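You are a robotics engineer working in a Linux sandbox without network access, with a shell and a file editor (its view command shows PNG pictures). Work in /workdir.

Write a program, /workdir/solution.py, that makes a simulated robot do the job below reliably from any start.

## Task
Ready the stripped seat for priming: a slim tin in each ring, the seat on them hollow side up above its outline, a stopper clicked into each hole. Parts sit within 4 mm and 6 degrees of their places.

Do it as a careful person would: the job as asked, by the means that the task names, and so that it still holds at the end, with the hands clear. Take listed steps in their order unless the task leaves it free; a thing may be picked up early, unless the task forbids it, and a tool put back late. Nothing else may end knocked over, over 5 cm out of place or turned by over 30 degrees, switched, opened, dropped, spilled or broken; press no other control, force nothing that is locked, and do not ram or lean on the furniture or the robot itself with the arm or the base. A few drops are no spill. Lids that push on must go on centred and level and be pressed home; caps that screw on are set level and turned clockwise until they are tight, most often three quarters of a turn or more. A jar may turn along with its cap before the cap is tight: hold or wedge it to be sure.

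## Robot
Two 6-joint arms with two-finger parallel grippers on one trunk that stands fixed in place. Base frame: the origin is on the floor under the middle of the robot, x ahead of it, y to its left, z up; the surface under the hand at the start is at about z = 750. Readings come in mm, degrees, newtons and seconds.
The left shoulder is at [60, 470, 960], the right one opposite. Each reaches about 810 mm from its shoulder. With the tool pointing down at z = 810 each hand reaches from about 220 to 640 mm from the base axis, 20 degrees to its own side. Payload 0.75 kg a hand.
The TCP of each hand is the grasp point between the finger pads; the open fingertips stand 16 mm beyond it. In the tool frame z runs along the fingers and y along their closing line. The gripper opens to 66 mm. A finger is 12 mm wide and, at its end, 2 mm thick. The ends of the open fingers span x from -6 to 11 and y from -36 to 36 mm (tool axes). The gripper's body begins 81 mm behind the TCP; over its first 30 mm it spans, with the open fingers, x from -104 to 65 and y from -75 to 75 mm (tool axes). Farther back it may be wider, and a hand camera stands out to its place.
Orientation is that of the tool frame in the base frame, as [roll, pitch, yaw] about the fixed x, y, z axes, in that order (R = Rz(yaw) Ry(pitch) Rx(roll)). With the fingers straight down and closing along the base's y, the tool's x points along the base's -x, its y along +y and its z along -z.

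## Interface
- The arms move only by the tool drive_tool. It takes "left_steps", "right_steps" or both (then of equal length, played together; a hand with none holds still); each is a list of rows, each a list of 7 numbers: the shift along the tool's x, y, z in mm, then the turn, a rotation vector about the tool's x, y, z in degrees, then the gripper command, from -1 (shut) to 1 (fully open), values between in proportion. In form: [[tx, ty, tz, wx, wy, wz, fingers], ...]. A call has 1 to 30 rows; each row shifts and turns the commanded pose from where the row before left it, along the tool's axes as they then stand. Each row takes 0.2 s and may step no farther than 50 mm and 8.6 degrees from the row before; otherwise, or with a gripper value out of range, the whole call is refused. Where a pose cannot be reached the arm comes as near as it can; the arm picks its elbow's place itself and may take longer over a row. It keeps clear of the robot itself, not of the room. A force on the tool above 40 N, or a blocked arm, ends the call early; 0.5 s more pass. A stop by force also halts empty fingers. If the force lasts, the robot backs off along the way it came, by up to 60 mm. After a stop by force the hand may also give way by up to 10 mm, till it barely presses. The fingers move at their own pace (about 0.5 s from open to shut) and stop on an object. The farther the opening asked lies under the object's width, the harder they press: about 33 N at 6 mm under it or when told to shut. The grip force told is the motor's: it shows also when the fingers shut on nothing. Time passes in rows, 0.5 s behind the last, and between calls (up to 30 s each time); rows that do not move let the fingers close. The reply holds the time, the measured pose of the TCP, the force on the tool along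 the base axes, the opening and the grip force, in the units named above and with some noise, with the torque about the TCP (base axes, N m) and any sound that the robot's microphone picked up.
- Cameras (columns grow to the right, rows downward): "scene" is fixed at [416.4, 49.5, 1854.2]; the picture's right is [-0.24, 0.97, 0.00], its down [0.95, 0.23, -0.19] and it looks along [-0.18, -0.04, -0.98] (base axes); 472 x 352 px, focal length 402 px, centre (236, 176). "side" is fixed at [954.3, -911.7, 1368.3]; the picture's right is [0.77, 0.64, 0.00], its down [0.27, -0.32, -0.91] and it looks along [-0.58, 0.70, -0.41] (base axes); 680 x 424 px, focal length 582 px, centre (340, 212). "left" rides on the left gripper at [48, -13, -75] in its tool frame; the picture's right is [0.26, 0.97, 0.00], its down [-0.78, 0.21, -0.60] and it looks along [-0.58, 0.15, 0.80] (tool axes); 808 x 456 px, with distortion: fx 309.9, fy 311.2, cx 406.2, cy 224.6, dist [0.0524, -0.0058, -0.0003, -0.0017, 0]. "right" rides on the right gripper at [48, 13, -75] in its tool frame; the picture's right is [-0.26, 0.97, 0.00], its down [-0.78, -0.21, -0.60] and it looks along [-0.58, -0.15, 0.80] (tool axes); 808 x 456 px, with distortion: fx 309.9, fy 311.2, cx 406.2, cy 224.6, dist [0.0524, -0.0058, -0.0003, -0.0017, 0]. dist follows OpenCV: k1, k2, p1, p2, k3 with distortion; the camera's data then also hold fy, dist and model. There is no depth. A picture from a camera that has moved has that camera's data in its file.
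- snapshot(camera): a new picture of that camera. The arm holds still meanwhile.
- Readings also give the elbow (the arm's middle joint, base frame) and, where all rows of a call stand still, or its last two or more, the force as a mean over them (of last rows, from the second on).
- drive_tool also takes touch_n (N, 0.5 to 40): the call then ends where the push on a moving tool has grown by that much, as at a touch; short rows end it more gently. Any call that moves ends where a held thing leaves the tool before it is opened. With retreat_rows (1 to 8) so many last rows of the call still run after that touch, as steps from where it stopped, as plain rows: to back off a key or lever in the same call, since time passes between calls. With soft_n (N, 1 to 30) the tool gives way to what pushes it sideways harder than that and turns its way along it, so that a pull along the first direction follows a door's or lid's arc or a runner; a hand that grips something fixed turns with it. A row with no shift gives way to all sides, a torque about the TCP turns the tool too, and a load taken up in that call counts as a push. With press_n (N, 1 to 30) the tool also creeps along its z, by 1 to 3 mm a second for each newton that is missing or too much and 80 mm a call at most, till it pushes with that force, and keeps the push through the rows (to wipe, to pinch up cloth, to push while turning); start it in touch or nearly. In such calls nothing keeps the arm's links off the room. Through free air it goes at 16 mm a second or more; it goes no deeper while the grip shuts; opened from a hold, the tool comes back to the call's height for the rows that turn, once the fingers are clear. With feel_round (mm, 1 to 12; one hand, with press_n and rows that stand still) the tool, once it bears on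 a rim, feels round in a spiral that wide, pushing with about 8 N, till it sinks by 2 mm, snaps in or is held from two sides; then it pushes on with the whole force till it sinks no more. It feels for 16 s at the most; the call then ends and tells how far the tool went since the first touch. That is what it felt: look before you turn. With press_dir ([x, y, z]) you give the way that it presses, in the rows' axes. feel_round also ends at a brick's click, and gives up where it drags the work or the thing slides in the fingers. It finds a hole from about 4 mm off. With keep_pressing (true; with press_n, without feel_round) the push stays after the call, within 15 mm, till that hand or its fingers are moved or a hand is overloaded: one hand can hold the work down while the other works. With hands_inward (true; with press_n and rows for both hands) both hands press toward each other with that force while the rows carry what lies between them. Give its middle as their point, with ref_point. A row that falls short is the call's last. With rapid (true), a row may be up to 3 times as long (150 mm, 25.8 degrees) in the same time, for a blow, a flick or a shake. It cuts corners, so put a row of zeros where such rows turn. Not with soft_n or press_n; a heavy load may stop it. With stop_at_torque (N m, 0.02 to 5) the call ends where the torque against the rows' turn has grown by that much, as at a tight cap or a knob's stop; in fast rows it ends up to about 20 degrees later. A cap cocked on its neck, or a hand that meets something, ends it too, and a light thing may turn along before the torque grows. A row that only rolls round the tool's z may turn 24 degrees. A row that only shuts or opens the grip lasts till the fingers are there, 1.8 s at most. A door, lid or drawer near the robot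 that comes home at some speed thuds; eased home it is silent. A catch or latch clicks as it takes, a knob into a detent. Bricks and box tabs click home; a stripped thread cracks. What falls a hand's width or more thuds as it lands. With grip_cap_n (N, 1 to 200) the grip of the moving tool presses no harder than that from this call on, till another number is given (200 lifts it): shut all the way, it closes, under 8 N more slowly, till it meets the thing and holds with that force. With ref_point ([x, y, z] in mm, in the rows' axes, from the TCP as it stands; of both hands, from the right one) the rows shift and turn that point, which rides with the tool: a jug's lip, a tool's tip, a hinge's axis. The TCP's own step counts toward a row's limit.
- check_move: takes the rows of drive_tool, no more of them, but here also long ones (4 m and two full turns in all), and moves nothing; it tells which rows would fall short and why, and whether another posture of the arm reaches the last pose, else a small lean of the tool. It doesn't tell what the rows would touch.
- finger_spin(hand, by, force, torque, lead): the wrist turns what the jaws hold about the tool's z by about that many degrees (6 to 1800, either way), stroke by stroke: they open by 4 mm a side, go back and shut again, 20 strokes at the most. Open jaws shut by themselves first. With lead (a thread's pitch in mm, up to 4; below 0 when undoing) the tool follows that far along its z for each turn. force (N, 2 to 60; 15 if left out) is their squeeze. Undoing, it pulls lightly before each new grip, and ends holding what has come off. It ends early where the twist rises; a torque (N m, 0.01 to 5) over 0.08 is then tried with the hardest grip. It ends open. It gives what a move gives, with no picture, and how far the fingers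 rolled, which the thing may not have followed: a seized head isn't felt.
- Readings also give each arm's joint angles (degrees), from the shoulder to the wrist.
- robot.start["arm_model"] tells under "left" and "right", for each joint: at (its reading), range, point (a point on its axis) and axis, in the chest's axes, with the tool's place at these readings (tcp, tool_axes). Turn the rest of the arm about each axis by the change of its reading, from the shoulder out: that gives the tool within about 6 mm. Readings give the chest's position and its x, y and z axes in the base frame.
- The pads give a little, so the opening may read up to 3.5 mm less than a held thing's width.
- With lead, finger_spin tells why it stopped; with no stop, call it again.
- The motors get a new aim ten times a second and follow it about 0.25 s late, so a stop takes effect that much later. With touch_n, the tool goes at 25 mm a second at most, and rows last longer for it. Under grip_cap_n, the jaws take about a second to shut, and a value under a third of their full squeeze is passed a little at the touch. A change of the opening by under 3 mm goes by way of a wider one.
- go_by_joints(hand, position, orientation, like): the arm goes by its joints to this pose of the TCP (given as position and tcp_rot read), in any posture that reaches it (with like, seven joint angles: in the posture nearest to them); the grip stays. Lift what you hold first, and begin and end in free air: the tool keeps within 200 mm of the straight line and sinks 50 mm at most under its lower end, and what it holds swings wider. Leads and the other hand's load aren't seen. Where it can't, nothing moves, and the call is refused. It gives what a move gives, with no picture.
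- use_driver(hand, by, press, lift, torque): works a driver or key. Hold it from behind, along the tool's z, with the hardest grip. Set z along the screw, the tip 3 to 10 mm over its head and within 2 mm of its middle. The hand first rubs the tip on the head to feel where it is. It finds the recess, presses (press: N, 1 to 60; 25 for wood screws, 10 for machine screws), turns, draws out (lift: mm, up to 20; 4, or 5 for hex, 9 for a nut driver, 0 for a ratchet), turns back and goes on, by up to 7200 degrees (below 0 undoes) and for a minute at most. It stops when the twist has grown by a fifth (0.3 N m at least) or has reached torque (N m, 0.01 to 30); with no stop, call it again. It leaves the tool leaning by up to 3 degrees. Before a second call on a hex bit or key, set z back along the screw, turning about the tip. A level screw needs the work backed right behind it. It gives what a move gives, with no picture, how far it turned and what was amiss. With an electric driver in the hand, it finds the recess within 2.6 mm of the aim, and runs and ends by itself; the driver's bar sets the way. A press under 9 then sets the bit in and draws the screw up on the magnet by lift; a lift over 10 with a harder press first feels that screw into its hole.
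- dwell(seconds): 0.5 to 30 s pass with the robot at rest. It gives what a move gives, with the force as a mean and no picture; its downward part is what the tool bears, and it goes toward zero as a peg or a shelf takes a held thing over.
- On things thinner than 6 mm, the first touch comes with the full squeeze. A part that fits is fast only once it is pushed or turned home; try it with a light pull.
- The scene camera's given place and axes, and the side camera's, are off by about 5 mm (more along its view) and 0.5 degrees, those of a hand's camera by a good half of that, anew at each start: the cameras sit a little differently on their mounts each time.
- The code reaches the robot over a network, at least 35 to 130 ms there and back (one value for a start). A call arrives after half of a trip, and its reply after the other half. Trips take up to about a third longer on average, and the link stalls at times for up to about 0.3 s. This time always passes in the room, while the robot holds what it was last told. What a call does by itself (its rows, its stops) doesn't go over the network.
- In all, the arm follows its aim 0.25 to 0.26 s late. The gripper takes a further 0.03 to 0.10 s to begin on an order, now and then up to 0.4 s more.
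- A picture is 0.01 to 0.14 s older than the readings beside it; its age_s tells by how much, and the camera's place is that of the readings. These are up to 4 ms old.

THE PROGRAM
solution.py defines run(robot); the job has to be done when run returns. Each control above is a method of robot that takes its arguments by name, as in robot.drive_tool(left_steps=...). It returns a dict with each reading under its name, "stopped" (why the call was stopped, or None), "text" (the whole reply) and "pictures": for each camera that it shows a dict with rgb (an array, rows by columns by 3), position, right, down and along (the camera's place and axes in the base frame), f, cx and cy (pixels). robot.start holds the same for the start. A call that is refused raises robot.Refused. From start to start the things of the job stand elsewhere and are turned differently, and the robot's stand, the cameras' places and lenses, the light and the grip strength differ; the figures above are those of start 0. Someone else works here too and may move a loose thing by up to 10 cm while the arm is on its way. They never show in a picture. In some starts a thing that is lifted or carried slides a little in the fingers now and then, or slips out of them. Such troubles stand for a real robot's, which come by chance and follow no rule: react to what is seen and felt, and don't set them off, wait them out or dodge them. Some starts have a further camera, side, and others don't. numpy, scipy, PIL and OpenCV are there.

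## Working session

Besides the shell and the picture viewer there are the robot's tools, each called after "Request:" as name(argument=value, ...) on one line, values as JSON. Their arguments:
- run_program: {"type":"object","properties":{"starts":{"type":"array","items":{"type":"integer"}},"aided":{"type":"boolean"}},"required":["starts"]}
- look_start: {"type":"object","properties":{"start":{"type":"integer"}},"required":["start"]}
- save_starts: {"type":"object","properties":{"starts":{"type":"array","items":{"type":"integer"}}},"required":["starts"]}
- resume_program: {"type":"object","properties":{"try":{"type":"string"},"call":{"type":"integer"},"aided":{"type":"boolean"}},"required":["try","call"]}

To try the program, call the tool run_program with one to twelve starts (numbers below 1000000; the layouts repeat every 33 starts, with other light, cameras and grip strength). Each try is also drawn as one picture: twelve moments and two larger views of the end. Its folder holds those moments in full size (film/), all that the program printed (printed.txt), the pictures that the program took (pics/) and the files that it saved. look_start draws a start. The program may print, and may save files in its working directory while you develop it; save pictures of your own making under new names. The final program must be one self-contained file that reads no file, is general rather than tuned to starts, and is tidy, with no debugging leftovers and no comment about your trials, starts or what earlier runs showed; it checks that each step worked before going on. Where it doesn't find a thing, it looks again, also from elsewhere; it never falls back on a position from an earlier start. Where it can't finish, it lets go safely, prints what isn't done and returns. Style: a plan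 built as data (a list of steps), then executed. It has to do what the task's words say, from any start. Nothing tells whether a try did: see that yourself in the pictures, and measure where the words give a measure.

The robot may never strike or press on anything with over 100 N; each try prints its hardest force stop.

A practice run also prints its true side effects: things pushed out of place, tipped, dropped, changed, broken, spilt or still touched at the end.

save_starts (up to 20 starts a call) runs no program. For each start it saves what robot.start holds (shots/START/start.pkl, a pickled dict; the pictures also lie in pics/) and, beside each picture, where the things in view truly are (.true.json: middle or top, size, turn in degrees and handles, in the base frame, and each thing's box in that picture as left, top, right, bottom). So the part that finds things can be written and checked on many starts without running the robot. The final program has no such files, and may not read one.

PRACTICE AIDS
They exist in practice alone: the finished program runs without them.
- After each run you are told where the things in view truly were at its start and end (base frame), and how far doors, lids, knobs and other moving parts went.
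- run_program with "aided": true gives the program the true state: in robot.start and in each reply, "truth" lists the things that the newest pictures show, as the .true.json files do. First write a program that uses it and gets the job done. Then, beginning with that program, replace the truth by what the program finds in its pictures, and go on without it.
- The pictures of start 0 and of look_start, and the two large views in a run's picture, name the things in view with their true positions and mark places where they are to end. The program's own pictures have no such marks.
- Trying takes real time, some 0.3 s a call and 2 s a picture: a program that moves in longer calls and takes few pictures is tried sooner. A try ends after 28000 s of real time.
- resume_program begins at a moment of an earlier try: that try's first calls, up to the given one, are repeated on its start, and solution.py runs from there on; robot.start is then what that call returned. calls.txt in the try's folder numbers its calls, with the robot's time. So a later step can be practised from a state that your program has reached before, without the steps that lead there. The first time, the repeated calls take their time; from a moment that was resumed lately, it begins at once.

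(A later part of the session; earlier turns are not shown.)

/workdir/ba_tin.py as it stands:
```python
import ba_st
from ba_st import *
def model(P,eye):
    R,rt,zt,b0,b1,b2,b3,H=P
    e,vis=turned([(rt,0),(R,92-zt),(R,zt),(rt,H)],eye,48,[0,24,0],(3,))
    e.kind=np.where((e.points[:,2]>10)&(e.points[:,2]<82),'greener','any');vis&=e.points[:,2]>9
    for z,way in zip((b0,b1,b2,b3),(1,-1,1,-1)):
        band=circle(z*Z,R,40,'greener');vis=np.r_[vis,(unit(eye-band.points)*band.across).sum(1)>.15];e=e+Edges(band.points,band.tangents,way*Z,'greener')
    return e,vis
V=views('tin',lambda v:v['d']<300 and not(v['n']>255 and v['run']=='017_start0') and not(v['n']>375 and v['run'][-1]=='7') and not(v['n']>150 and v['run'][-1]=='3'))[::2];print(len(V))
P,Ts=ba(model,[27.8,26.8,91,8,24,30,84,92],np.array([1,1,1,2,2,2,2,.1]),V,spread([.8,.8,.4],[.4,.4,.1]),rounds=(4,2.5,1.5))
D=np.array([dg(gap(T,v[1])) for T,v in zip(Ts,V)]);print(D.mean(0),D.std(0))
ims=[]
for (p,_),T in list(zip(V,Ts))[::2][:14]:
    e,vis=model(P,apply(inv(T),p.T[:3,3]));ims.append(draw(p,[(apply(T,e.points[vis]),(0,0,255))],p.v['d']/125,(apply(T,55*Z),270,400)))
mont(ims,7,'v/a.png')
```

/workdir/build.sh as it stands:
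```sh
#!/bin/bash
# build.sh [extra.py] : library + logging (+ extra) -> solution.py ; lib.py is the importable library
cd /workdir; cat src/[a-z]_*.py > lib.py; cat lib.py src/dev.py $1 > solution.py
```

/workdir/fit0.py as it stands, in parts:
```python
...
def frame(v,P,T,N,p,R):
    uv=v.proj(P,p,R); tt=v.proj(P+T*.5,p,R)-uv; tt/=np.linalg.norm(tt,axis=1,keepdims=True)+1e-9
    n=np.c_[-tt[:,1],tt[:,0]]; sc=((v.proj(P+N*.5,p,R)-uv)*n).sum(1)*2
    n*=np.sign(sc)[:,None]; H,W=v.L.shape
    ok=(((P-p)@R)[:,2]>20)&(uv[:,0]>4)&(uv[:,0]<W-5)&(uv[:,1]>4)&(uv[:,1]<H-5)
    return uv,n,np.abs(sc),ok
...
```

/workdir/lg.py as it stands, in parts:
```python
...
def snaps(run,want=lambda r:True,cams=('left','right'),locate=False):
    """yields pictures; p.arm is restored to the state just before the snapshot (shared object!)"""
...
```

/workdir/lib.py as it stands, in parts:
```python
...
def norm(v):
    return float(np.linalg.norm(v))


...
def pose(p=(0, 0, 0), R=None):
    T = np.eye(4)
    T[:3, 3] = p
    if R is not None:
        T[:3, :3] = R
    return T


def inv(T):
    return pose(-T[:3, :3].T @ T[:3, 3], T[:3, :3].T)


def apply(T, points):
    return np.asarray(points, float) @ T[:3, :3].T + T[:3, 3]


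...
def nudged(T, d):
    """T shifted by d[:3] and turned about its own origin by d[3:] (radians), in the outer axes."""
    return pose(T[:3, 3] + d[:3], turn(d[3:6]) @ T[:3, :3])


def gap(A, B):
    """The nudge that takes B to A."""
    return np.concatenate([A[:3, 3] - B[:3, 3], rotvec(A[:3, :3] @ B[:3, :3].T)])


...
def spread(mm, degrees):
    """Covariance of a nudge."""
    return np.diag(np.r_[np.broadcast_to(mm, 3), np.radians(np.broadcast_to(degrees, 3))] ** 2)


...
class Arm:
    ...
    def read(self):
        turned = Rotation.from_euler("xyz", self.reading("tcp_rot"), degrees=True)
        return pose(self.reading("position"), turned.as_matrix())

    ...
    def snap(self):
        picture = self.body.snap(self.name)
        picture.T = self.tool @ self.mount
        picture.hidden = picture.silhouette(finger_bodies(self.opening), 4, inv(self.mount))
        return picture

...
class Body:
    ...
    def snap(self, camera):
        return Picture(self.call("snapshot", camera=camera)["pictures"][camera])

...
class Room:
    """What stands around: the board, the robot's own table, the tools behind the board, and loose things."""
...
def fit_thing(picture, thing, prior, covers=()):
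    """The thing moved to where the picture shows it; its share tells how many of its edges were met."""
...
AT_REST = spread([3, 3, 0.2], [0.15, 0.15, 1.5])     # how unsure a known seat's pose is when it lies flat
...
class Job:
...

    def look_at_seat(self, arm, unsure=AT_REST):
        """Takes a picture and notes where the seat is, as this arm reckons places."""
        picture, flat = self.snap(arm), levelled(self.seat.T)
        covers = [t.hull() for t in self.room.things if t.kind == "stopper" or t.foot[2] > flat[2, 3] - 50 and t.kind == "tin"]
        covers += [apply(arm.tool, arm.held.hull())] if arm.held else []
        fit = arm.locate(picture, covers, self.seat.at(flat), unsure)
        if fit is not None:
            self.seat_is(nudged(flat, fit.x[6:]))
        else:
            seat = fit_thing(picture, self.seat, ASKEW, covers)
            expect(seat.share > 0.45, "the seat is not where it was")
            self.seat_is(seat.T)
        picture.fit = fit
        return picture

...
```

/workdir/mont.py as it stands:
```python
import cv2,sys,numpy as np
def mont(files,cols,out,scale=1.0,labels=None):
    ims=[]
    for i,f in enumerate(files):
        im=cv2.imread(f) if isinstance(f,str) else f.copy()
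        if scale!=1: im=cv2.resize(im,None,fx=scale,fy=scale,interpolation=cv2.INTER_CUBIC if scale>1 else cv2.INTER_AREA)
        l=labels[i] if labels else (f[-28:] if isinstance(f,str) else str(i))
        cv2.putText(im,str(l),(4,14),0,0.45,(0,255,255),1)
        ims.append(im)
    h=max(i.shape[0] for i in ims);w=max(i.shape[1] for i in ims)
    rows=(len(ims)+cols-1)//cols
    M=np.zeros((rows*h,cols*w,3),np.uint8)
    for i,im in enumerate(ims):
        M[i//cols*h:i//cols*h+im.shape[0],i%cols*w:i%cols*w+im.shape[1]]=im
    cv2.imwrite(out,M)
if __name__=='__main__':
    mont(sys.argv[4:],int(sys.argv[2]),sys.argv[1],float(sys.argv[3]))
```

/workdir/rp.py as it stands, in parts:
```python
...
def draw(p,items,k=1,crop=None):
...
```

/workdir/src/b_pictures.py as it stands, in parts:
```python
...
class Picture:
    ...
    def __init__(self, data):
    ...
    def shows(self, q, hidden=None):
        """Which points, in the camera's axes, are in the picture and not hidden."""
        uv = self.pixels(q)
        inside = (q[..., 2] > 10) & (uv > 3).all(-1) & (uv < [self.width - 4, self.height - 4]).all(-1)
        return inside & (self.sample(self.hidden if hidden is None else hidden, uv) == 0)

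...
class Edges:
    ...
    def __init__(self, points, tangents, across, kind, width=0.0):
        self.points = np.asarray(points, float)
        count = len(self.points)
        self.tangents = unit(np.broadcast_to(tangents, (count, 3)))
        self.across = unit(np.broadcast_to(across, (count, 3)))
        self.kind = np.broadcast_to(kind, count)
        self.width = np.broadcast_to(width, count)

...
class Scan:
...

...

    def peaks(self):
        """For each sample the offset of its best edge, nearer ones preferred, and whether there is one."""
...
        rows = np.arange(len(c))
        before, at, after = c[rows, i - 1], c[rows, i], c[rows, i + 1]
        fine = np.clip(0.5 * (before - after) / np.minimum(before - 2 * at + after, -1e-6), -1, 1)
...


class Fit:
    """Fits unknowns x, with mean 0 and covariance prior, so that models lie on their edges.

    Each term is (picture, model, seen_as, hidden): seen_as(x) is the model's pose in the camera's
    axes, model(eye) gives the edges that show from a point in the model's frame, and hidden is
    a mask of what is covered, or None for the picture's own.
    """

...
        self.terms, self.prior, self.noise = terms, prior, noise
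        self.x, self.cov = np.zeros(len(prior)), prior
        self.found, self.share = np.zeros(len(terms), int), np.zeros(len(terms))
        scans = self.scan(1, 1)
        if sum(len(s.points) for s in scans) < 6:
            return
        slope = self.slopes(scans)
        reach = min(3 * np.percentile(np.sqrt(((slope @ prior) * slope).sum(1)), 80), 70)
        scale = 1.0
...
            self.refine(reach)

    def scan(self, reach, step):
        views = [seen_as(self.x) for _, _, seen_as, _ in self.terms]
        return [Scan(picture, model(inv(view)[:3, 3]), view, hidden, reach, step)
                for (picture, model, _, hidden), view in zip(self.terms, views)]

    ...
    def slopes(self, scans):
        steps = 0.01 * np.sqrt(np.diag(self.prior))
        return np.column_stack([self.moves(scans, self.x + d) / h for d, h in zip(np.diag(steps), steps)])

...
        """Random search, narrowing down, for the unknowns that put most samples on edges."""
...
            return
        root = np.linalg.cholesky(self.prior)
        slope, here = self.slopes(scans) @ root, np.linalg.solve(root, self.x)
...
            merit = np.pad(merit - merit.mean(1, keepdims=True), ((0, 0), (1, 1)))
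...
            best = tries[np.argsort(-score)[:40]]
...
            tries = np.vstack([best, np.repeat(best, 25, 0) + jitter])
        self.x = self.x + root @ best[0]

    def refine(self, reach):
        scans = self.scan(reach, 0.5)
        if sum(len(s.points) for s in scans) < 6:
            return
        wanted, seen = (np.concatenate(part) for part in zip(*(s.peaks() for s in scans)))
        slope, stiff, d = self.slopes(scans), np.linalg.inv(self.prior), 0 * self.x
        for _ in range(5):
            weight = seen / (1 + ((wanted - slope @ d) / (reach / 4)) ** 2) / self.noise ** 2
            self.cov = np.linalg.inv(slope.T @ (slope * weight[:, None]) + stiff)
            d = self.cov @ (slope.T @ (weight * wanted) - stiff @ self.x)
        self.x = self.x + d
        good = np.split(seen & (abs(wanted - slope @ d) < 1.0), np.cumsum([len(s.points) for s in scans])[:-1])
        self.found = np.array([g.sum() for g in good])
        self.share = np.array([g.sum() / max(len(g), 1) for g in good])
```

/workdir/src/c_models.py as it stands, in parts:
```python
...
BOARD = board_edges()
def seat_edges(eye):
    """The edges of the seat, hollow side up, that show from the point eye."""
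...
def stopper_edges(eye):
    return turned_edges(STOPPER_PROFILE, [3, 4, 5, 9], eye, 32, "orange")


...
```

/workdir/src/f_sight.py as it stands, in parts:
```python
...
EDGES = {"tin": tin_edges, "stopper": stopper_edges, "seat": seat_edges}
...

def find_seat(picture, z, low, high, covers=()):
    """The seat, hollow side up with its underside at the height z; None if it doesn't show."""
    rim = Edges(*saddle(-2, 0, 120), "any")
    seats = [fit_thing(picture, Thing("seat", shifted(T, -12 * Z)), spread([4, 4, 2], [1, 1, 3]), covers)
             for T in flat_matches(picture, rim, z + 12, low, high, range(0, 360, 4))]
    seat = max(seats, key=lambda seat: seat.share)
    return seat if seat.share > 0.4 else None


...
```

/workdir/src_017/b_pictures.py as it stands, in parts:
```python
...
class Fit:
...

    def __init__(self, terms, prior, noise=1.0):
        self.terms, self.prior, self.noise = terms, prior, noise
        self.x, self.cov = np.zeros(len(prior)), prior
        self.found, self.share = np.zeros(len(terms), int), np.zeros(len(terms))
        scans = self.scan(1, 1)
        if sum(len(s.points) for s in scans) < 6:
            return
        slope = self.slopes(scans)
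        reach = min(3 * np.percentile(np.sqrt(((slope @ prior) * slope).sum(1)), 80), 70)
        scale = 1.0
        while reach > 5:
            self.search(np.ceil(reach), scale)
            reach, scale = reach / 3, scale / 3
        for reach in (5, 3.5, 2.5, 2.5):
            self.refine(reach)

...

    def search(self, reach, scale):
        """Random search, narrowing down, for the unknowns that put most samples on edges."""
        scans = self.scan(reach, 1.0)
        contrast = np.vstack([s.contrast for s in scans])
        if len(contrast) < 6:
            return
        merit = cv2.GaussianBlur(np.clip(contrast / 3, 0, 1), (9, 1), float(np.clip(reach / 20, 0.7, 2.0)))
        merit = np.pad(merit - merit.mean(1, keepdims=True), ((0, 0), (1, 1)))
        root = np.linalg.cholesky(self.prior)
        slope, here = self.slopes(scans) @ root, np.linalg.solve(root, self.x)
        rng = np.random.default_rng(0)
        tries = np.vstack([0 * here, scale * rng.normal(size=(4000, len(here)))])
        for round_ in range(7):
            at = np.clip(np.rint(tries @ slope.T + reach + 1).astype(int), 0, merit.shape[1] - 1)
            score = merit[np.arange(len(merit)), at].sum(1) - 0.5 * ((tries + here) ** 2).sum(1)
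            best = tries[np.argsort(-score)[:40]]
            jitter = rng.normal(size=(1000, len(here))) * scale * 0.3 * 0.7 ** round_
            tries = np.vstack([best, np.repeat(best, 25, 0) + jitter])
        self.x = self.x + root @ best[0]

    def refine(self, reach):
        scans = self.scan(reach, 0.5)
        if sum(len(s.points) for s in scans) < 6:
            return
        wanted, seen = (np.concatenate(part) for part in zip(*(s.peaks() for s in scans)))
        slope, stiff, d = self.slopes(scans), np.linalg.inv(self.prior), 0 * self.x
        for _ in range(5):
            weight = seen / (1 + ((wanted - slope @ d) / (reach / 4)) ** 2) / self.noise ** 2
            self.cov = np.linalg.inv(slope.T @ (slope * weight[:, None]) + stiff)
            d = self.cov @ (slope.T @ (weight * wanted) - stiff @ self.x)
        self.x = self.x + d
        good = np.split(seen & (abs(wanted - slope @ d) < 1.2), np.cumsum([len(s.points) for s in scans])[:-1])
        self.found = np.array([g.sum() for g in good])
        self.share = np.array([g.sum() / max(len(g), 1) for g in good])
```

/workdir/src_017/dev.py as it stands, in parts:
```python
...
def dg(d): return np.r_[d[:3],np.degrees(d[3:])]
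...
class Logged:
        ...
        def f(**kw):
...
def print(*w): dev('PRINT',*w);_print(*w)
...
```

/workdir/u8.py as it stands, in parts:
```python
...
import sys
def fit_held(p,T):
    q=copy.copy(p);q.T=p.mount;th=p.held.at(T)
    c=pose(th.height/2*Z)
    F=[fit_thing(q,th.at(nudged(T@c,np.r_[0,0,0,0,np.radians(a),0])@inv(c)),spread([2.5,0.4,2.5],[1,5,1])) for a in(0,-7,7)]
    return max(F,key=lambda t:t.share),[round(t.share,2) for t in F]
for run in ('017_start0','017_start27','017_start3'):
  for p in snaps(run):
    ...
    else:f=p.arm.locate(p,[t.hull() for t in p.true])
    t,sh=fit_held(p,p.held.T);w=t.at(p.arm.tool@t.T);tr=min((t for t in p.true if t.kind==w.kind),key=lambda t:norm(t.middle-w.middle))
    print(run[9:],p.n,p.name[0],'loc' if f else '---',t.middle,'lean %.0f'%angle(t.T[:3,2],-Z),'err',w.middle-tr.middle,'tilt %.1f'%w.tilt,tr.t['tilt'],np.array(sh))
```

```bash
cd /workdir
python - <<'E'
s=open('src/b_pictures.py').read()
old=s[s.index('    def peaks(self):'):s.index('class Fit:')]
s=s.replace(old,'''    def tops(self):
        """The contrast where it peaks, and nought elsewhere."""
        c = np.pad(self.contrast, ((0, 0), (1, 1)), constant_values=np.inf)
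        return self.contrast * ((self.contrast >= c[:, :-2]) & (self.contrast > c[:, 2:]))

    def peaks(self):
        """For each sample the offset of its best edge, nearer ones preferred, and whether there is one."""
        c, t, tops = self.contrast, self.offsets, self.tops()[:, 1:-1]
        i = np.argmax((tops > 1) * np.clip(tops, 0, 9) ** 0.5 / (1 + (1.5 * t[1:-1] / t[-1]) ** 2), 1) + 1
        rows = np.arange(len(c))
        before, at, after = c[rows, i - 1], c[rows, i], c[rows, i + 1]
        fine = np.clip(0.5 * (before - after) / np.minimum(before - 2 * at + after, -1e-6), -1, 1)
        return t[i] + fine * (t[1] - t[0]), (tops > 1).any(1)


''')
old=s[s.index('        scale = 1.0\n        while reach > 5'):s.index('    def scan(self, reach, step)')]
s=s.replace(old,'''        scale = 1.0
        while reach > 7:
            self.search(np.ceil(reach), 1.0, scale)
            reach, scale = reach / 3, scale / 2.5
        self.search(7, 0.25, max(scale, 0.3))
        for reach in (2.5, 2, 2):
            self.refine(reach)

''')
old=s[s.index('    def search(self, reach, scale)'):s.index('    def refine(self, reach)')]
s=s.replace(old,'''    def search(self, reach, step, scale):
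        """Random search, narrowing down, for the unknowns that put most samples on edges."""
        scans = self.scan(reach, step)
        tops = np.clip(np.vstack([s.tops() for s in scans]) / 2.5, 0, 1)
        if len(tops) < 6:
            return
        root = np.linalg.cholesky(self.prior)
        slope, here = self.slopes(scans) @ root, np.linalg.solve(root, self.x)
        shape = np.linalg.cholesky(np.linalg.inv(np.eye(len(here)) + slope.T @ slope / len(slope) * (10 * scale / reach) ** 2))
        rng, size = np.random.default_rng(0), tops.shape[1]
        tries = np.vstack([0 * here, scale * rng.normal(size=(3000, len(here)))])
        for round_ in range(8):
            width = max(reach / 4 * 0.7 ** round_, 0.5 + step / 2) / step
            merit = np.minimum(tops @ np.exp(-(np.subtract.outer(range(size), range(size)) / width) ** 2 / 2), 1.2)
            merit = np.pad(merit - merit.mean(1, keepdims=True), ((0, 0), (1, 1)))
            at = np.clip(np.rint((tries @ slope.T + reach) / step + 1).astype(int), 0, size + 1)
            score = merit[np.arange(len(merit)), at].sum(1) - 0.4 * ((tries + here) ** 2).sum(1)
            best = tries[np.argsort(-score)[:40]]
            jitter = rng.normal(size=(1000, len(here))) @ shape.T * scale * 0.8 ** round_
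            tries = np.vstack([best, np.repeat(best, 25, 0) + jitter])
        self.x = self.x + root @ best[0]

''')
s=s.replace('def __init__(self, terms, prior, noise=1.0):','def __init__(self, terms, prior, noise=0.7):').replace("abs(wanted - slope @ d) < 1.2)","abs(wanted - slope @ d) < 1.0)")
open('src/b_pictures.py','w').write(s)
s=open('u8.py').read()
s=s.replace("spread([1.5,0.4,1.5],[1,3,1])) for a in(0,-7,7)]","spread([2.5,0.4,2.5],[1,5,1])) for a in(0,-7,7)]")
open('u8.py','w').write(s)
E
./build.sh; time python u8.py stopper
```

```text
0 39 r loc [ 2.62  0.47 13.92] lean 7 err [-2.35 -1.34  2.5 ] tilt 6.4 1 [0.7 0.7 0.7]
0 41 r loc [ 2.87  0.61 13.35] lean 7 err [-2.67  0.52  4.72] tilt 4.4 2 [0.77 0.76 0.77]
0 271 r loc [ 4.35  0.08 14.57] lean 41 err [-0.07  0.67 -1.6 ] tilt 0.8 1 [0.8  0.8  0.79]
0 285 r loc [ 8.83  0.34 17.71] lean 33 err [-0.88 -1.96  1.01] tilt 1.7 5 [0.66 0.68 0.66]
0 290 r loc [ 8.14  0.15 19.53] lean 39 err [0.35 0.33 0.39] tilt 7.6 8 [0.62 0.56 0.62]
0 301 r --- [ 8.11  0.16 19.67] lean 39 err [-0.06  1.31  0.54] tilt 6.0 7 [0.66 0.56 0.66]
0 332 r --- [-0.6   0.2  14.12] lean 41 err [ 1.62  1.01 -0.06] tilt 0.5 0 [0.76 0.76 0.73]
0 344 r loc [-0.76  0.66 11.68] lean 32 err [-1.66 -1.82 12.39] tilt 9.1 2 [0.27 0.29 0.33]
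0 346 r loc [-6.69  0.68 20.21] lean 41 err [ 0.03 -1.81  3.04] tilt 2.3 1 [0.53 0.61 0.6 ]
0 368 r --- [ 0.97  0.44 14.66] lean 0 err [-0.03  0.27  0.09] tilt 1.9 1 [0.73 0.7  0.7 ]
0 380 r loc [ 3.3   0.8  11.98] lean 6 err [-2.43 -1.47  7.02] tilt 4.2 4 [0.76 0.75 0.74]
0 385 r loc [ 0.9   0.5  16.31] lean 1 err [-0.37 -0.25  0.35] tilt 1.3 2 [0.8  0.8  0.81]
0 396 r loc [ 3.67  0.75 11.61] lean 2 err [-2.37 -1.77  5.53] tilt 0.6 9 [0.74 0.77 0.74]
27 37 r loc [ 3.8   0.41 10.67] lean 7 err [-2.09 -1.29  4.32] tilt 6.9 1 [0.74 0.7  0.68]
27 39 r --- [ 3.65  0.37 11.13] lean 7 err [-1.4   0.86  3.61] tilt 1.5 6 [0.76 0.76 0.75]
27 74 r loc [ 3.36  0.19 12.7 ] lean 6 err [-1.72 -1.82  3.64] tilt 6.6 2 [0.68 0.73 0.68]
27 76 r --- [ 1.98  0.1  15.16] lean 2 err [0.1  1.68 0.72] tilt 0.4 3 [0.76 0.73 0.76]
27 396 r loc [ 6.31 -0.02 13.15] lean 45 err [-0.28  0.69 -0.8 ] tilt 1.3 1 [0.78 0.79 0.8 ]
27 445 r loc [ 4.84  0.08 14.79] lean 40 err [-0.07  1.1  -0.38] tilt 1.9 2 [0.77 0.78 0.77]
27 490 r loc [ 4.17  0.05 13.27] lean 39 err [ 0.55 -0.09 -0.6 ] tilt 1.7 1 [0.83 0.83 0.83]
3 40 r loc [ 5.48  0.13 18.68] lean 11 err [-0.24 -0.35 -0.07] tilt 0.3 1 [0.82 0.82 0.83]
3 42 r --- [ 5.98  0.27 17.69] lean 9 err [-1.4   1.38  0.95] tilt 1.2 2 [0.84 0.84 0.84]
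3 187 l loc [ 3.13 -0.29 16.15] lean 22 err [ 0.1  -1.36  0.95] tilt 1.9 0 [0.72 0.74 0.72]
3 198 l loc [ 2.74 -0.03 17.53] lean 24 err [-0.16 -0.8   0.72] tilt 1.5 2 [0.87 0.87 0.87]
3 203 l --- [ 2.82 -0.04 17.33] lean 23 err [ 0.13 -0.42  0.33] tilt 1.6 2 [0.83 0.83 0.83]
3 210 l loc [ 2.85  0.01 17.48] lean 25 err [ 0.89 -0.76 -0.1 ] tilt 2.0 2 [0.82 0.82 0.82]
3 217 l loc [ 2.75  0.06 17.76] lean 25 err [ 0.19 -1.33 -0.06] tilt 1.4 1 [0.86 0.86 0.87]
3 228 l loc [ 2.7   0.08 17.84] lean 25 err [ 0.59 -0.86 -0.06] tilt 0.9 1 [0.84 0.84 0.85]
3 252 r loc [ 5.03  0.08 12.25] lean 45 err [-0.12  0.48 -0.71] tilt 0.7 1 [0.81 0.81 0.81]
3 266 r loc [ 5.26  0.09 12.04] lean 45 err [-0.13 -0.42  0.54] tilt 11.8 13 [0.81 0.48 0.81]
3 271 r loc [ 5.31  0.12 12.04] lean 45 err [ 0.44 -0.78 -0.18] tilt 12.7 14 [0.81 0.53 0.81]
3 283 r loc [ 5.29  0.08 11.98] lean 45 err [-0.54 -0.24  0.12] tilt 12.2 14 [0.79 0.59 0.82]
3 294 r loc [ 5.33  0.13 12.01] lean 45 err [-0.31  0.    0.35] tilt 13.6 14 [0.87 0.52 0.84]
3 303 r loc [ 5.52  0.2  11.49] lean 45 err [-0.76 -0.23  0.84] tilt 11.6 13 [0.83 0.56 0.81]
3 318 r loc [ 5.25  0.11 12.08] lean 45 err [-0.4  -0.64  0.56] tilt 12.1 13 [0.74 0.48 0.78]
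3 339 r loc [ 5.91  0.31 10.21] lean 42 err [-0.88 -0.95  1.84] tilt 9.6 13 [0.77 0.52 0.77]
3 348 r loc [ 5.28  0.1  12.08] lean 45 err [0.59 0.07 0.34] tilt 12.3 13 [0.74 0.54 0.81]
3 399 l --- [ 4.34  0.15 17.34] lean 25 err [ 0.37 -0.15  0.31] tilt 1.2 2 [0.84 0.84 0.83]
3 441 l loc [ 5.   -0.09 16.29] lean 32 err [ 0.76 -0.01  1.02] tilt 10.7 11 [0.79 0.79 0.8 ]
3 474 l loc [ 5.06 -0.04 16.33] lean 33 err [ 0.51 -0.7   1.11] tilt 8.1 9 [0.81 0.84 0.84]
3 552 l --- [ 3.09 -0.1  15.54] lean 26 err [-0.1  -0.82  1.3 ] tilt 4.9 5 [0.82 0.82 0.82]
3 585 l loc [ 3.52 -0.08 14.7 ] lean 28 err [-0.09 -0.44  0.94] tilt 5.9 10 [0.73 0.66 0.73]
3 627 l --- [ 3.83 -0.06 13.86] lean 41 err [ 0.5  -0.56  1.34] tilt 17.3 18 [0.53 0.54 0.82]
3 693 r loc [ 5.08 -0.13 18.8 ] lean 32 err [-0.05 -0.4   0.6 ] tilt 2.4 3 [0.61 0.59 0.61]
3 708 r loc [ 5.13  0.09 18.75] lean 31 err [-0.04 -0.75  0.33] tilt 2.0 3 [0.6  0.58 0.58]
3 729 r loc [ 5.31  0.16 18.47] lean 31 err [0.18 0.13 0.02] tilt 1.2 2 [0.7  0.69 0.69]
real	0m16.828s
user	0m25.512s
sys	0m0.394s
```

```bash
cd /workdir && cat > u9.py <<'E'
from lg import *
import sys
ims=[];ims2=[]
for run,ns in eval(sys.argv[1]):
  for p in snaps(run,lambda r:r['n'] in ns):
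    q=copy.copy(p);q.T=p.mount;th=p.held
    t=fit_thing(q,th,spread([2.5,0.4,2.5],[1,5,1]));e=stopper_edges(apply(inv(t.T),q.T[:3,3]));vis=q.shows(apply(inv(q.T)@t.T,e.points))
    ims.append(draw(q,[(apply(t.T,e.points[vis]),(0,255,0)),(apply(t.T,e.points[~vis]),(255,0,0))],4.5,(t.middle,300,400)))
    g=copy.copy(q);g.rgb=(255*(q.rgb/255)**.55).astype(np.uint8);ims2.append(draw(g,[],4.5,(t.middle,300,400)))
mont(ims+ims2,len(ims),'v/a.png')
E
python u9.py "[('017_start0',(39,380,285,346)),('017_start27',(37,74))]"
```

```text
(no output)
```

View /workdir/v/a.png

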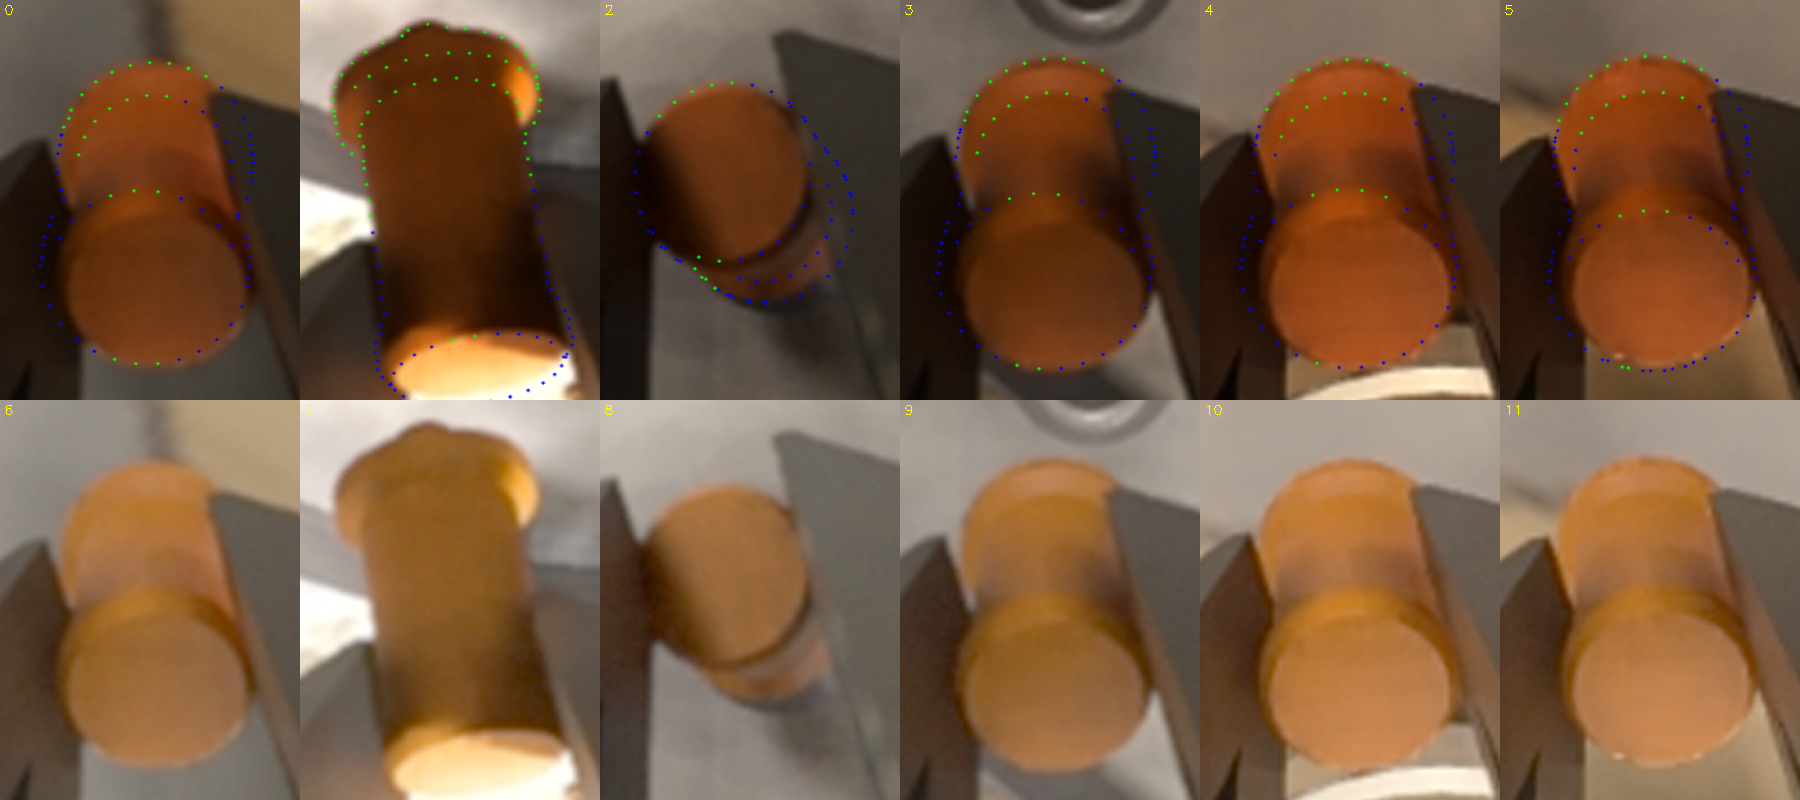

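```bash
cd /workdir && python - <<'E'
s=open('src/c_models.py').read()
s=s.replace('[3, 4, 5, 9]','[3, 4, 5, 7, 9]')
s+='''

def behind_a_finger(points, eye, opening):
    """Which points between the fingers they hide from the eye; all in the tool's frame."""
    face = opening / 2 - 0.4
    part = np.clip((face - points[:, 1] * np.sign(eye[1])) / np.maximum((eye - points)[:, 1] * np.sign(eye[1]), 1e-6), 0, 1)
    x, y, z = (points + (eye - points) * part[:, None] * (abs(points[:, 1:2]) < face)).T
    return (abs(y) > face - 0.01) & (z < 16) & (x < 8.8 + 0.21 * (15.5 - z))
'''
open('src/c_models.py','w').write(s)
s=open('src/f_sight.py').read()
s=s.replace('''def find_seat(''','''def fit_held(picture, mount, held, opening, doubt):
    """The held tin or stopper, in the tool's frame, moved to where the hand's camera shows it."""
    centre, fits = pose(held.height / 2 * Z), []
    for tilt in (0, -doubt, doubt):
        start = nudged(held.T @ centre, np.radians([0, 0, 0, 0, 2.5 * tilt, 0]))

        def model(eye):
            edges = EDGES[held.kind](eye)
            return edges[~behind_a_finger(apply(start @ inv(centre), edges.points), mount[:3, 3], opening)]

        fit = Fit([(picture, model, lambda x: inv(mount) @ nudged(start, x) @ inv(centre), 0 * picture.hidden)],
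                  spread([doubt, 0.4, doubt], [1, 2 * doubt, 1]))
        fits.append(held.at(nudged(start, fit.x) @ inv(centre)))
        fits[-1].share = fit.share[0] * (fit.found[0] > 20) - 0.02 * (tilt != 0)
    return max(fits, key=lambda thing: thing.share)


def find_seat(''')
open('src/f_sight.py','w').write(s)
s=open('u8.py').read()
old=s[s.index('def fit_held'):s.index('for run in')]
s=s.replace(old,'').replace("t,sh=fit_held(p,p.held.T)","t=fit_held(p,p.mount,p.held,p.arm.opening,2.5);sh=[t.share]")
open('u8.py','w').write(s)
E
./build.sh; time python u8.py stopper; python u8.py tin
```

```text
0 39 r loc [ 0.56  0.2  17.52] lean 1 err [-0.72 -0.1  -1.11] tilt 1.0 1 [0.71]
0 41 r loc [ 0.44  0.18 17.77] lean 1 err [-0.55  1.27  0.17] tilt 2.1 2 [0.75]
0 271 r loc [ 4.26  0.04 14.89] lean 41 err [ 0.04  0.93 -1.77] tilt 0.4 1 [0.84]
0 285 r loc [ 8.62  0.36 17.76] lean 37 err [-0.84 -1.77  1.09] tilt 2.8 5 [0.66]
0 290 r loc [ 8.13  0.14 19.56] lean 39 err [0.37 0.35 0.37] tilt 7.6 8 [0.6]
0 301 r --- [ 8.06  0.17 19.82] lean 40 err [-0.04  1.43  0.45] tilt 6.2 7 [0.66]
0 332 r --- [-0.94 -0.27 15.04] lean 41 err [ 1.71  0.41 -0.97] tilt 1.8 0 [0.86]
0 344 r loc [-2.61  0.88 14.25] lean 34 err [-1.33 -1.97  9.25] tilt 6.9 2 [0.]
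0 346 r loc [-6.66  0.63 20.49] lean 40 err [ 0.21 -1.71  2.85] tilt 1.4 1 [0.54]
0 368 r --- [ 0.2   0.23 16.33] lean 1 err [ 0.8   0.48 -1.54] tilt 1.3 1 [0.74]
0 380 r loc [ 0.61  0.37 16.83] lean 1 err [-0.29 -0.07  2.07] tilt 3.6 4 [0.68]
0 385 r loc [ 0.57  0.41 17.01] lean 1 err [-0.07 -0.09 -0.34] tilt 1.5 2 [0.8]
0 396 r loc [ 1.    0.24 16.45] lean 7 err [-0.17 -0.31  0.64] tilt 8.1 9 [0.7]
27 37 r loc [ 1.88  0.19 13.85] lean 1 err [-0.56 -0.09  1.15] tilt 1.5 1 [0.67]
27 39 r --- [ 1.21  0.04 15.47] lean 0 err [ 0.63  1.06 -0.95] tilt 5.3 6 [0.72]
27 74 r loc [ 0.91 -0.01 17.31] lean 1 err [ 0.22 -0.21 -0.93] tilt 1.4 2 [0.74]
27 76 r --- [ 1.    0.01 17.06] lean 1 err [ 0.99  1.84 -1.22] tilt 2.8 3 [0.75]
27 396 r loc [ 6.75  0.1  11.76] lean 43 err [-1.04 -0.39 -0.17] tilt 3.3 1 [0.83]
27 445 r loc [ 4.69  0.02 15.24] lean 41 err [ 0.19  1.42 -0.62] tilt 1.7 2 [0.78]
27 490 r loc [ 4.02 -0.01 13.68] lean 39 err [ 0.61  0.29 -0.82] tilt 1.1 1 [0.82]
3 40 r loc [ 5.41  0.15 18.83] lean 11 err [-0.23 -0.25 -0.21] tilt 0.2 1 [0.92]
3 42 r --- [ 5.91  0.37 17.78] lean 10 err [-1.38  1.51  0.88] tilt 1.4 2 [0.84]
3 187 l loc [ 2.89 -0.2  16.76] lean 23 err [ 0.55 -1.52  0.49] tilt 1.2 0 [0.71]
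3 198 l loc [ 2.58 -0.   17.96] lean 24 err [ 0.08 -0.99  0.39] tilt 1.9 2 [0.78]
3 203 l --- [ 2.78 -0.06 17.43] lean 24 err [ 0.17 -0.48  0.26] tilt 1.7 2 [0.78]
3 210 l loc [ 2.82  0.02 17.53] lean 25 err [ 0.92 -0.79 -0.14] tilt 1.9 2 [0.78]
3 217 l loc [ 2.74  0.05 17.77] lean 25 err [ 0.2  -1.34 -0.07] tilt 1.4 1 [0.79]
3 228 l loc [ 2.67  0.1  17.91] lean 25 err [ 0.64 -0.89 -0.12] tilt 0.9 1 [0.77]
3 252 r loc [ 4.98  0.06 12.45] lean 46 err [-0.02  0.63 -0.81] tilt 0.4 1 [0.81]
3 266 r loc [ 5.13  0.05 12.44] lean 46 err [ 0.17 -0.3   0.28] tilt 12.8 13 [0.79]
3 271 r loc [ 5.25  0.08 12.24] lean 45 err [ 0.6  -0.73 -0.32] tilt 13.0 14 [0.84]
3 283 r loc [ 5.16  0.12 12.35] lean 45 err [-0.29 -0.06 -0.13] tilt 12.9 14 [0.76]
3 294 r loc [ 5.25  0.16 12.25] lean 46 err [-0.15  0.13  0.19] tilt 14.1 14 [0.8]
3 303 r loc [ 5.2   0.14 12.35] lean 45 err [-0.1   0.09  0.29] tilt 12.4 13 [0.79]
3 318 r loc [ 5.13  0.13 12.44] lean 45 err [-0.15 -0.48  0.32] tilt 12.8 13 [0.77]
3 339 r loc [ 5.14  0.12 12.43] lean 45 err [ 0.81 -0.18  0.39] tilt 11.9 13 [0.8]
3 348 r loc [ 5.19  0.13 12.31] lean 45 err [0.74 0.19 0.2 ] tilt 12.5 13 [0.79]
3 399 l --- [ 4.27  0.15 17.56] lean 25 err [ 0.44 -0.29  0.14] tilt 1.5 2 [0.87]
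3 441 l loc [ 4.97 -0.1  16.39] lean 32 err [ 0.78 -0.07  0.95] tilt 10.8 11 [0.75]
3 474 l loc [ 5.03 -0.09 16.34] lean 35 err [ 0.48 -0.75  1.12] tilt 9.3 9 [0.87]
3 552 l --- [ 2.96 -0.1  15.83] lean 28 err [ 0.01 -1.02  1.07] tilt 6.7 5 [0.78]
3 585 l loc [ 3.27 -0.13 15.1 ] lean 33 err [ 0.06 -0.8   0.66] tilt 11.5 10 [0.75]
3 627 l --- [ 3.76 -0.05 14.06] lean 41 err [ 0.58 -0.68  1.18] tilt 17.4 18 [0.74]
3 693 r loc [ 5.07 -0.03 18.84] lean 32 err [-0.13 -0.35  0.57] tilt 2.8 3 [0.63]
3 708 r loc [ 5.08  0.08 18.85] lean 31 err [-0.01 -0.66  0.27] tilt 2.0 3 [0.63]
3 729 r loc [ 5.32  0.16 18.4 ] lean 31 err [0.18 0.08 0.08] tilt 0.9 2 [0.68]
0 68 l loc [12.65 -0.05 21.52] lean 12 err [-0.19  0.69 22.67] tilt 0.2 0 [0.31]
0 70 l loc [12.77 -0.07 22.52] lean 12 err [-0.37  0.19 23.49] tilt 1.0 1 [0.32]
0 161 l loc [ 3.38  0.08 21.97] lean 1 err [ 0.57 -0.48 -1.15] tilt 0.3 0 [0.73]
0 163 l loc [ 3.34  0.06 22.01] lean 1 err [ 0.35 -0.94 -0.94] tilt 0.0 0 [0.81]
0 185 r --- [ 7.95  0.23 21.14] lean 13 err [-1.01 -0.17 -1.64] tilt 0.4 1 [0.74]
0 187 r loc [ 7.97  0.22 21.21] lean 13 err [ 0.18 -1.01 -0.86] tilt 1.1 0 [0.76]
27 96 r loc [ 8.21  0.12 21.65] lean 13 err [-0.82 -0.59 -0.48] tilt 0.5 0 [0.86]
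27 98 r loc [ 8.24  0.14 21.62] lean 13 err [-0.97 -0.05 -1.01] tilt 0.2 1 [0.76]
27 119 r --- [ 0.42  0.07 23.02] lean 5 err [72.26 -2.36 38.42] tilt 4.5 0 [0.]
27 142 r --- [ 3.98  0.1  22.32] lean 0 err [ 1.28  1.06 -2.91] tilt 0.2 0 [0.85]
27 144 r loc [ 3.97  0.04 22.36] lean 0 err [-0.34 -0.35 -0.62] tilt 1.1 1 [0.7]
27 236 r loc [ 3.54  0.03 23.17] lean 1 err [-0.36 -0.6  -1.09] tilt 0.2 0 [0.8]
27 238 r loc [ 3.54  0.06 23.17] lean 1 err [-0.57  0.17 -0.99] tilt 0.3 0 [0.75]
27 304 l loc [ 8.48 -0.3  22.05] lean 9 err [-0.6  -0.06 -0.86] tilt 2.0 2 [0.77]
27 306 l loc [ 8.44 -0.29 22.13] lean 9 err [ 0.03  0.32 -0.6 ] tilt 0.3 0 [0.79]
27 330 r loc [ 3.73  0.01 23.06] lean 2 err [-0.33  0.22 -1.56] tilt 0.2 0 [0.71]
27 332 r loc [ 3.72  0.04 23.04] lean 2 err [-0.47 -0.35 -1.07] tilt 0.5 0 [0.68]
3 66 r loc [11.95  0.06 19.74] lean 25 err [-0.62 -0.23 -1.95] tilt 0.3 1 [0.78]
3 68 r loc [11.94  0.09 19.79] lean 25 err [-0.24 -0.1  -0.58] tilt 0.4 1 [0.79]
3 89 r --- [ 3.08  0.2  21.4 ] lean 0 err [-0.05  0.9  -1.31] tilt 0.7 0 [0.78]
3 91 r loc [ 3.23  0.27 21.32] lean 0 err [ 0.09  0.17 -1.06] tilt 0.1 0 [0.75]
real	0m16.984s
user	0m28.105s
sys	0m0.301s
```

```bash
cd /workdir && cat > u10.py <<'E'
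from lg import *
import sys
class J(Job):
    def __init__(s,p):
        s.body=p.body;s.arms=p.body.arms;s.room=Room(p.arm.base,p.things);s.seat=[t for t in p.things if t.kind=='seat'][0]
rows=[];ims=[]
for run in eval(sys.argv[1]):
  for p in snaps(run,lambda r:'look_at_seat' in r['tag']):
    tr=[t for t in p.true if t.kind=='seat']
    if not tr or (run=='017_start3' and 300<p.n<660 and p.n%3):continue
    j=J(p);a=p.arm
    try:q=j.look_at_seat(a,AT_REST);f=q.fit
    except Trouble:q=j.snap(a);f=False
    d=dg(gap(j.seat.T,tr[0].T));rows.append((run,p.n,a.name[0],p.tag.split('/')[-2],d[[0,1,5]],f))
    if not f or norm(d[:2])>1.8:
        print(run[9:],p.n,a.name[0],rows[-1][3],d[[0,1,5]],f and (f.found,f.share))
        e=seat_edges(apply(inv(j.seat.T),q.T[:3,3]));im=draw(q,[(apply(j.seat.T,e.points),(0,255,0)),(BOARD.points,(255,0,255))]);cv2.putText(im,f'{run[9:]} {p.n}',(40,20),0,.7,(0,255,255),2);ims.append(im)
D=np.array([r[4] for r in rows if r[5]]);print(len(rows),len(D),D.mean(0),D.std(0),np.percentile([r[5].share[1] for r in rows if r[5]],[5,25,50]))
if ims:mont(ims[::max(1,len(ims)//9)][:9],3,'v/a.png',.78)
E
time python u10.py "('017_start0','017_start27','017_start3')"
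```

```text
0 277 l hold_seat_down [1.   3.89 0.47] (array([ 0, 80]), array([0.  , 0.47]))
0 301 r push_in [-0.74  2.16 -1.31] None
0 315 r click_a_stopper [-5.35 -1.64 -4.18] (array([ 0, 35]), array([0.  , 0.47]))
0 410 r click_a_stopper [1.23 2.09 0.41] (array([31, 54]), array([0.89, 0.77]))
0 416 l measure_seat [ 3.2  -3.56  0.27] (array([24, 77]), array([0.92, 0.57]))
0 422 l measure_seat [ 3.87 -3.09  0.33] (array([22, 74]), array([0.88, 0.55]))
0 427 l pinch [2.24 0.05 1.51] None
0 451 l measure_seat [ 2.   -0.35  0.47] (array([24, 67]), array([0.89, 0.54]))
0 457 l measure_seat [ 1.92 -0.37  0.45] (array([24, 63]), array([0.89, 0.51]))
0 489 l measure_seat [ 1.94 -0.61 -0.41] (array([24, 63]), array([0.89, 0.5 ]))
0 495 l measure_seat [ 1.84 -0.93 -0.52] (array([25, 67]), array([0.89, 0.51]))
0 500 l pinch [1.37 0.02 0.11] None
27 403 l hold_seat_down [0.03 0.7  0.81] False
27 452 l hold_seat_down [0.03 0.72 0.79] False
27 497 l hold_seat_down [0.36 0.77 0.7 ] False
3 109 l pinch [-0.75  1.7  -0.08] (array([ 76, 144]), array([1.  , 0.77]))
3 203 l push_in [0.41 0.63 0.78] None
3 552 l push_in [-0.53 -0.36 -0.64] None
3 627 l push_in [ 1.6   0.39 -0.18] None
3 686 l hold_seat_down [ 1.88  2.03 -0.27] (array([ 0, 80]), array([0.  , 0.56]))
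3 708 r push_in [1.25 1.72 1.02] (array([ 0, 30]), array([0.  , 0.75]))
3 743 r measure_seat [-0.64  1.99 -0.39] (array([  9, 100]), array([1.  , 0.77]))
3 757 l pinch [ 0.93  0.02 -0.39] None
133 123 [0.21 0.15 0.1 ] [0.94 0.95 0.56] [0.51 0.61 0.75]
real	0m16.895s
user	0m31.325s
sys	0m1.456s
```

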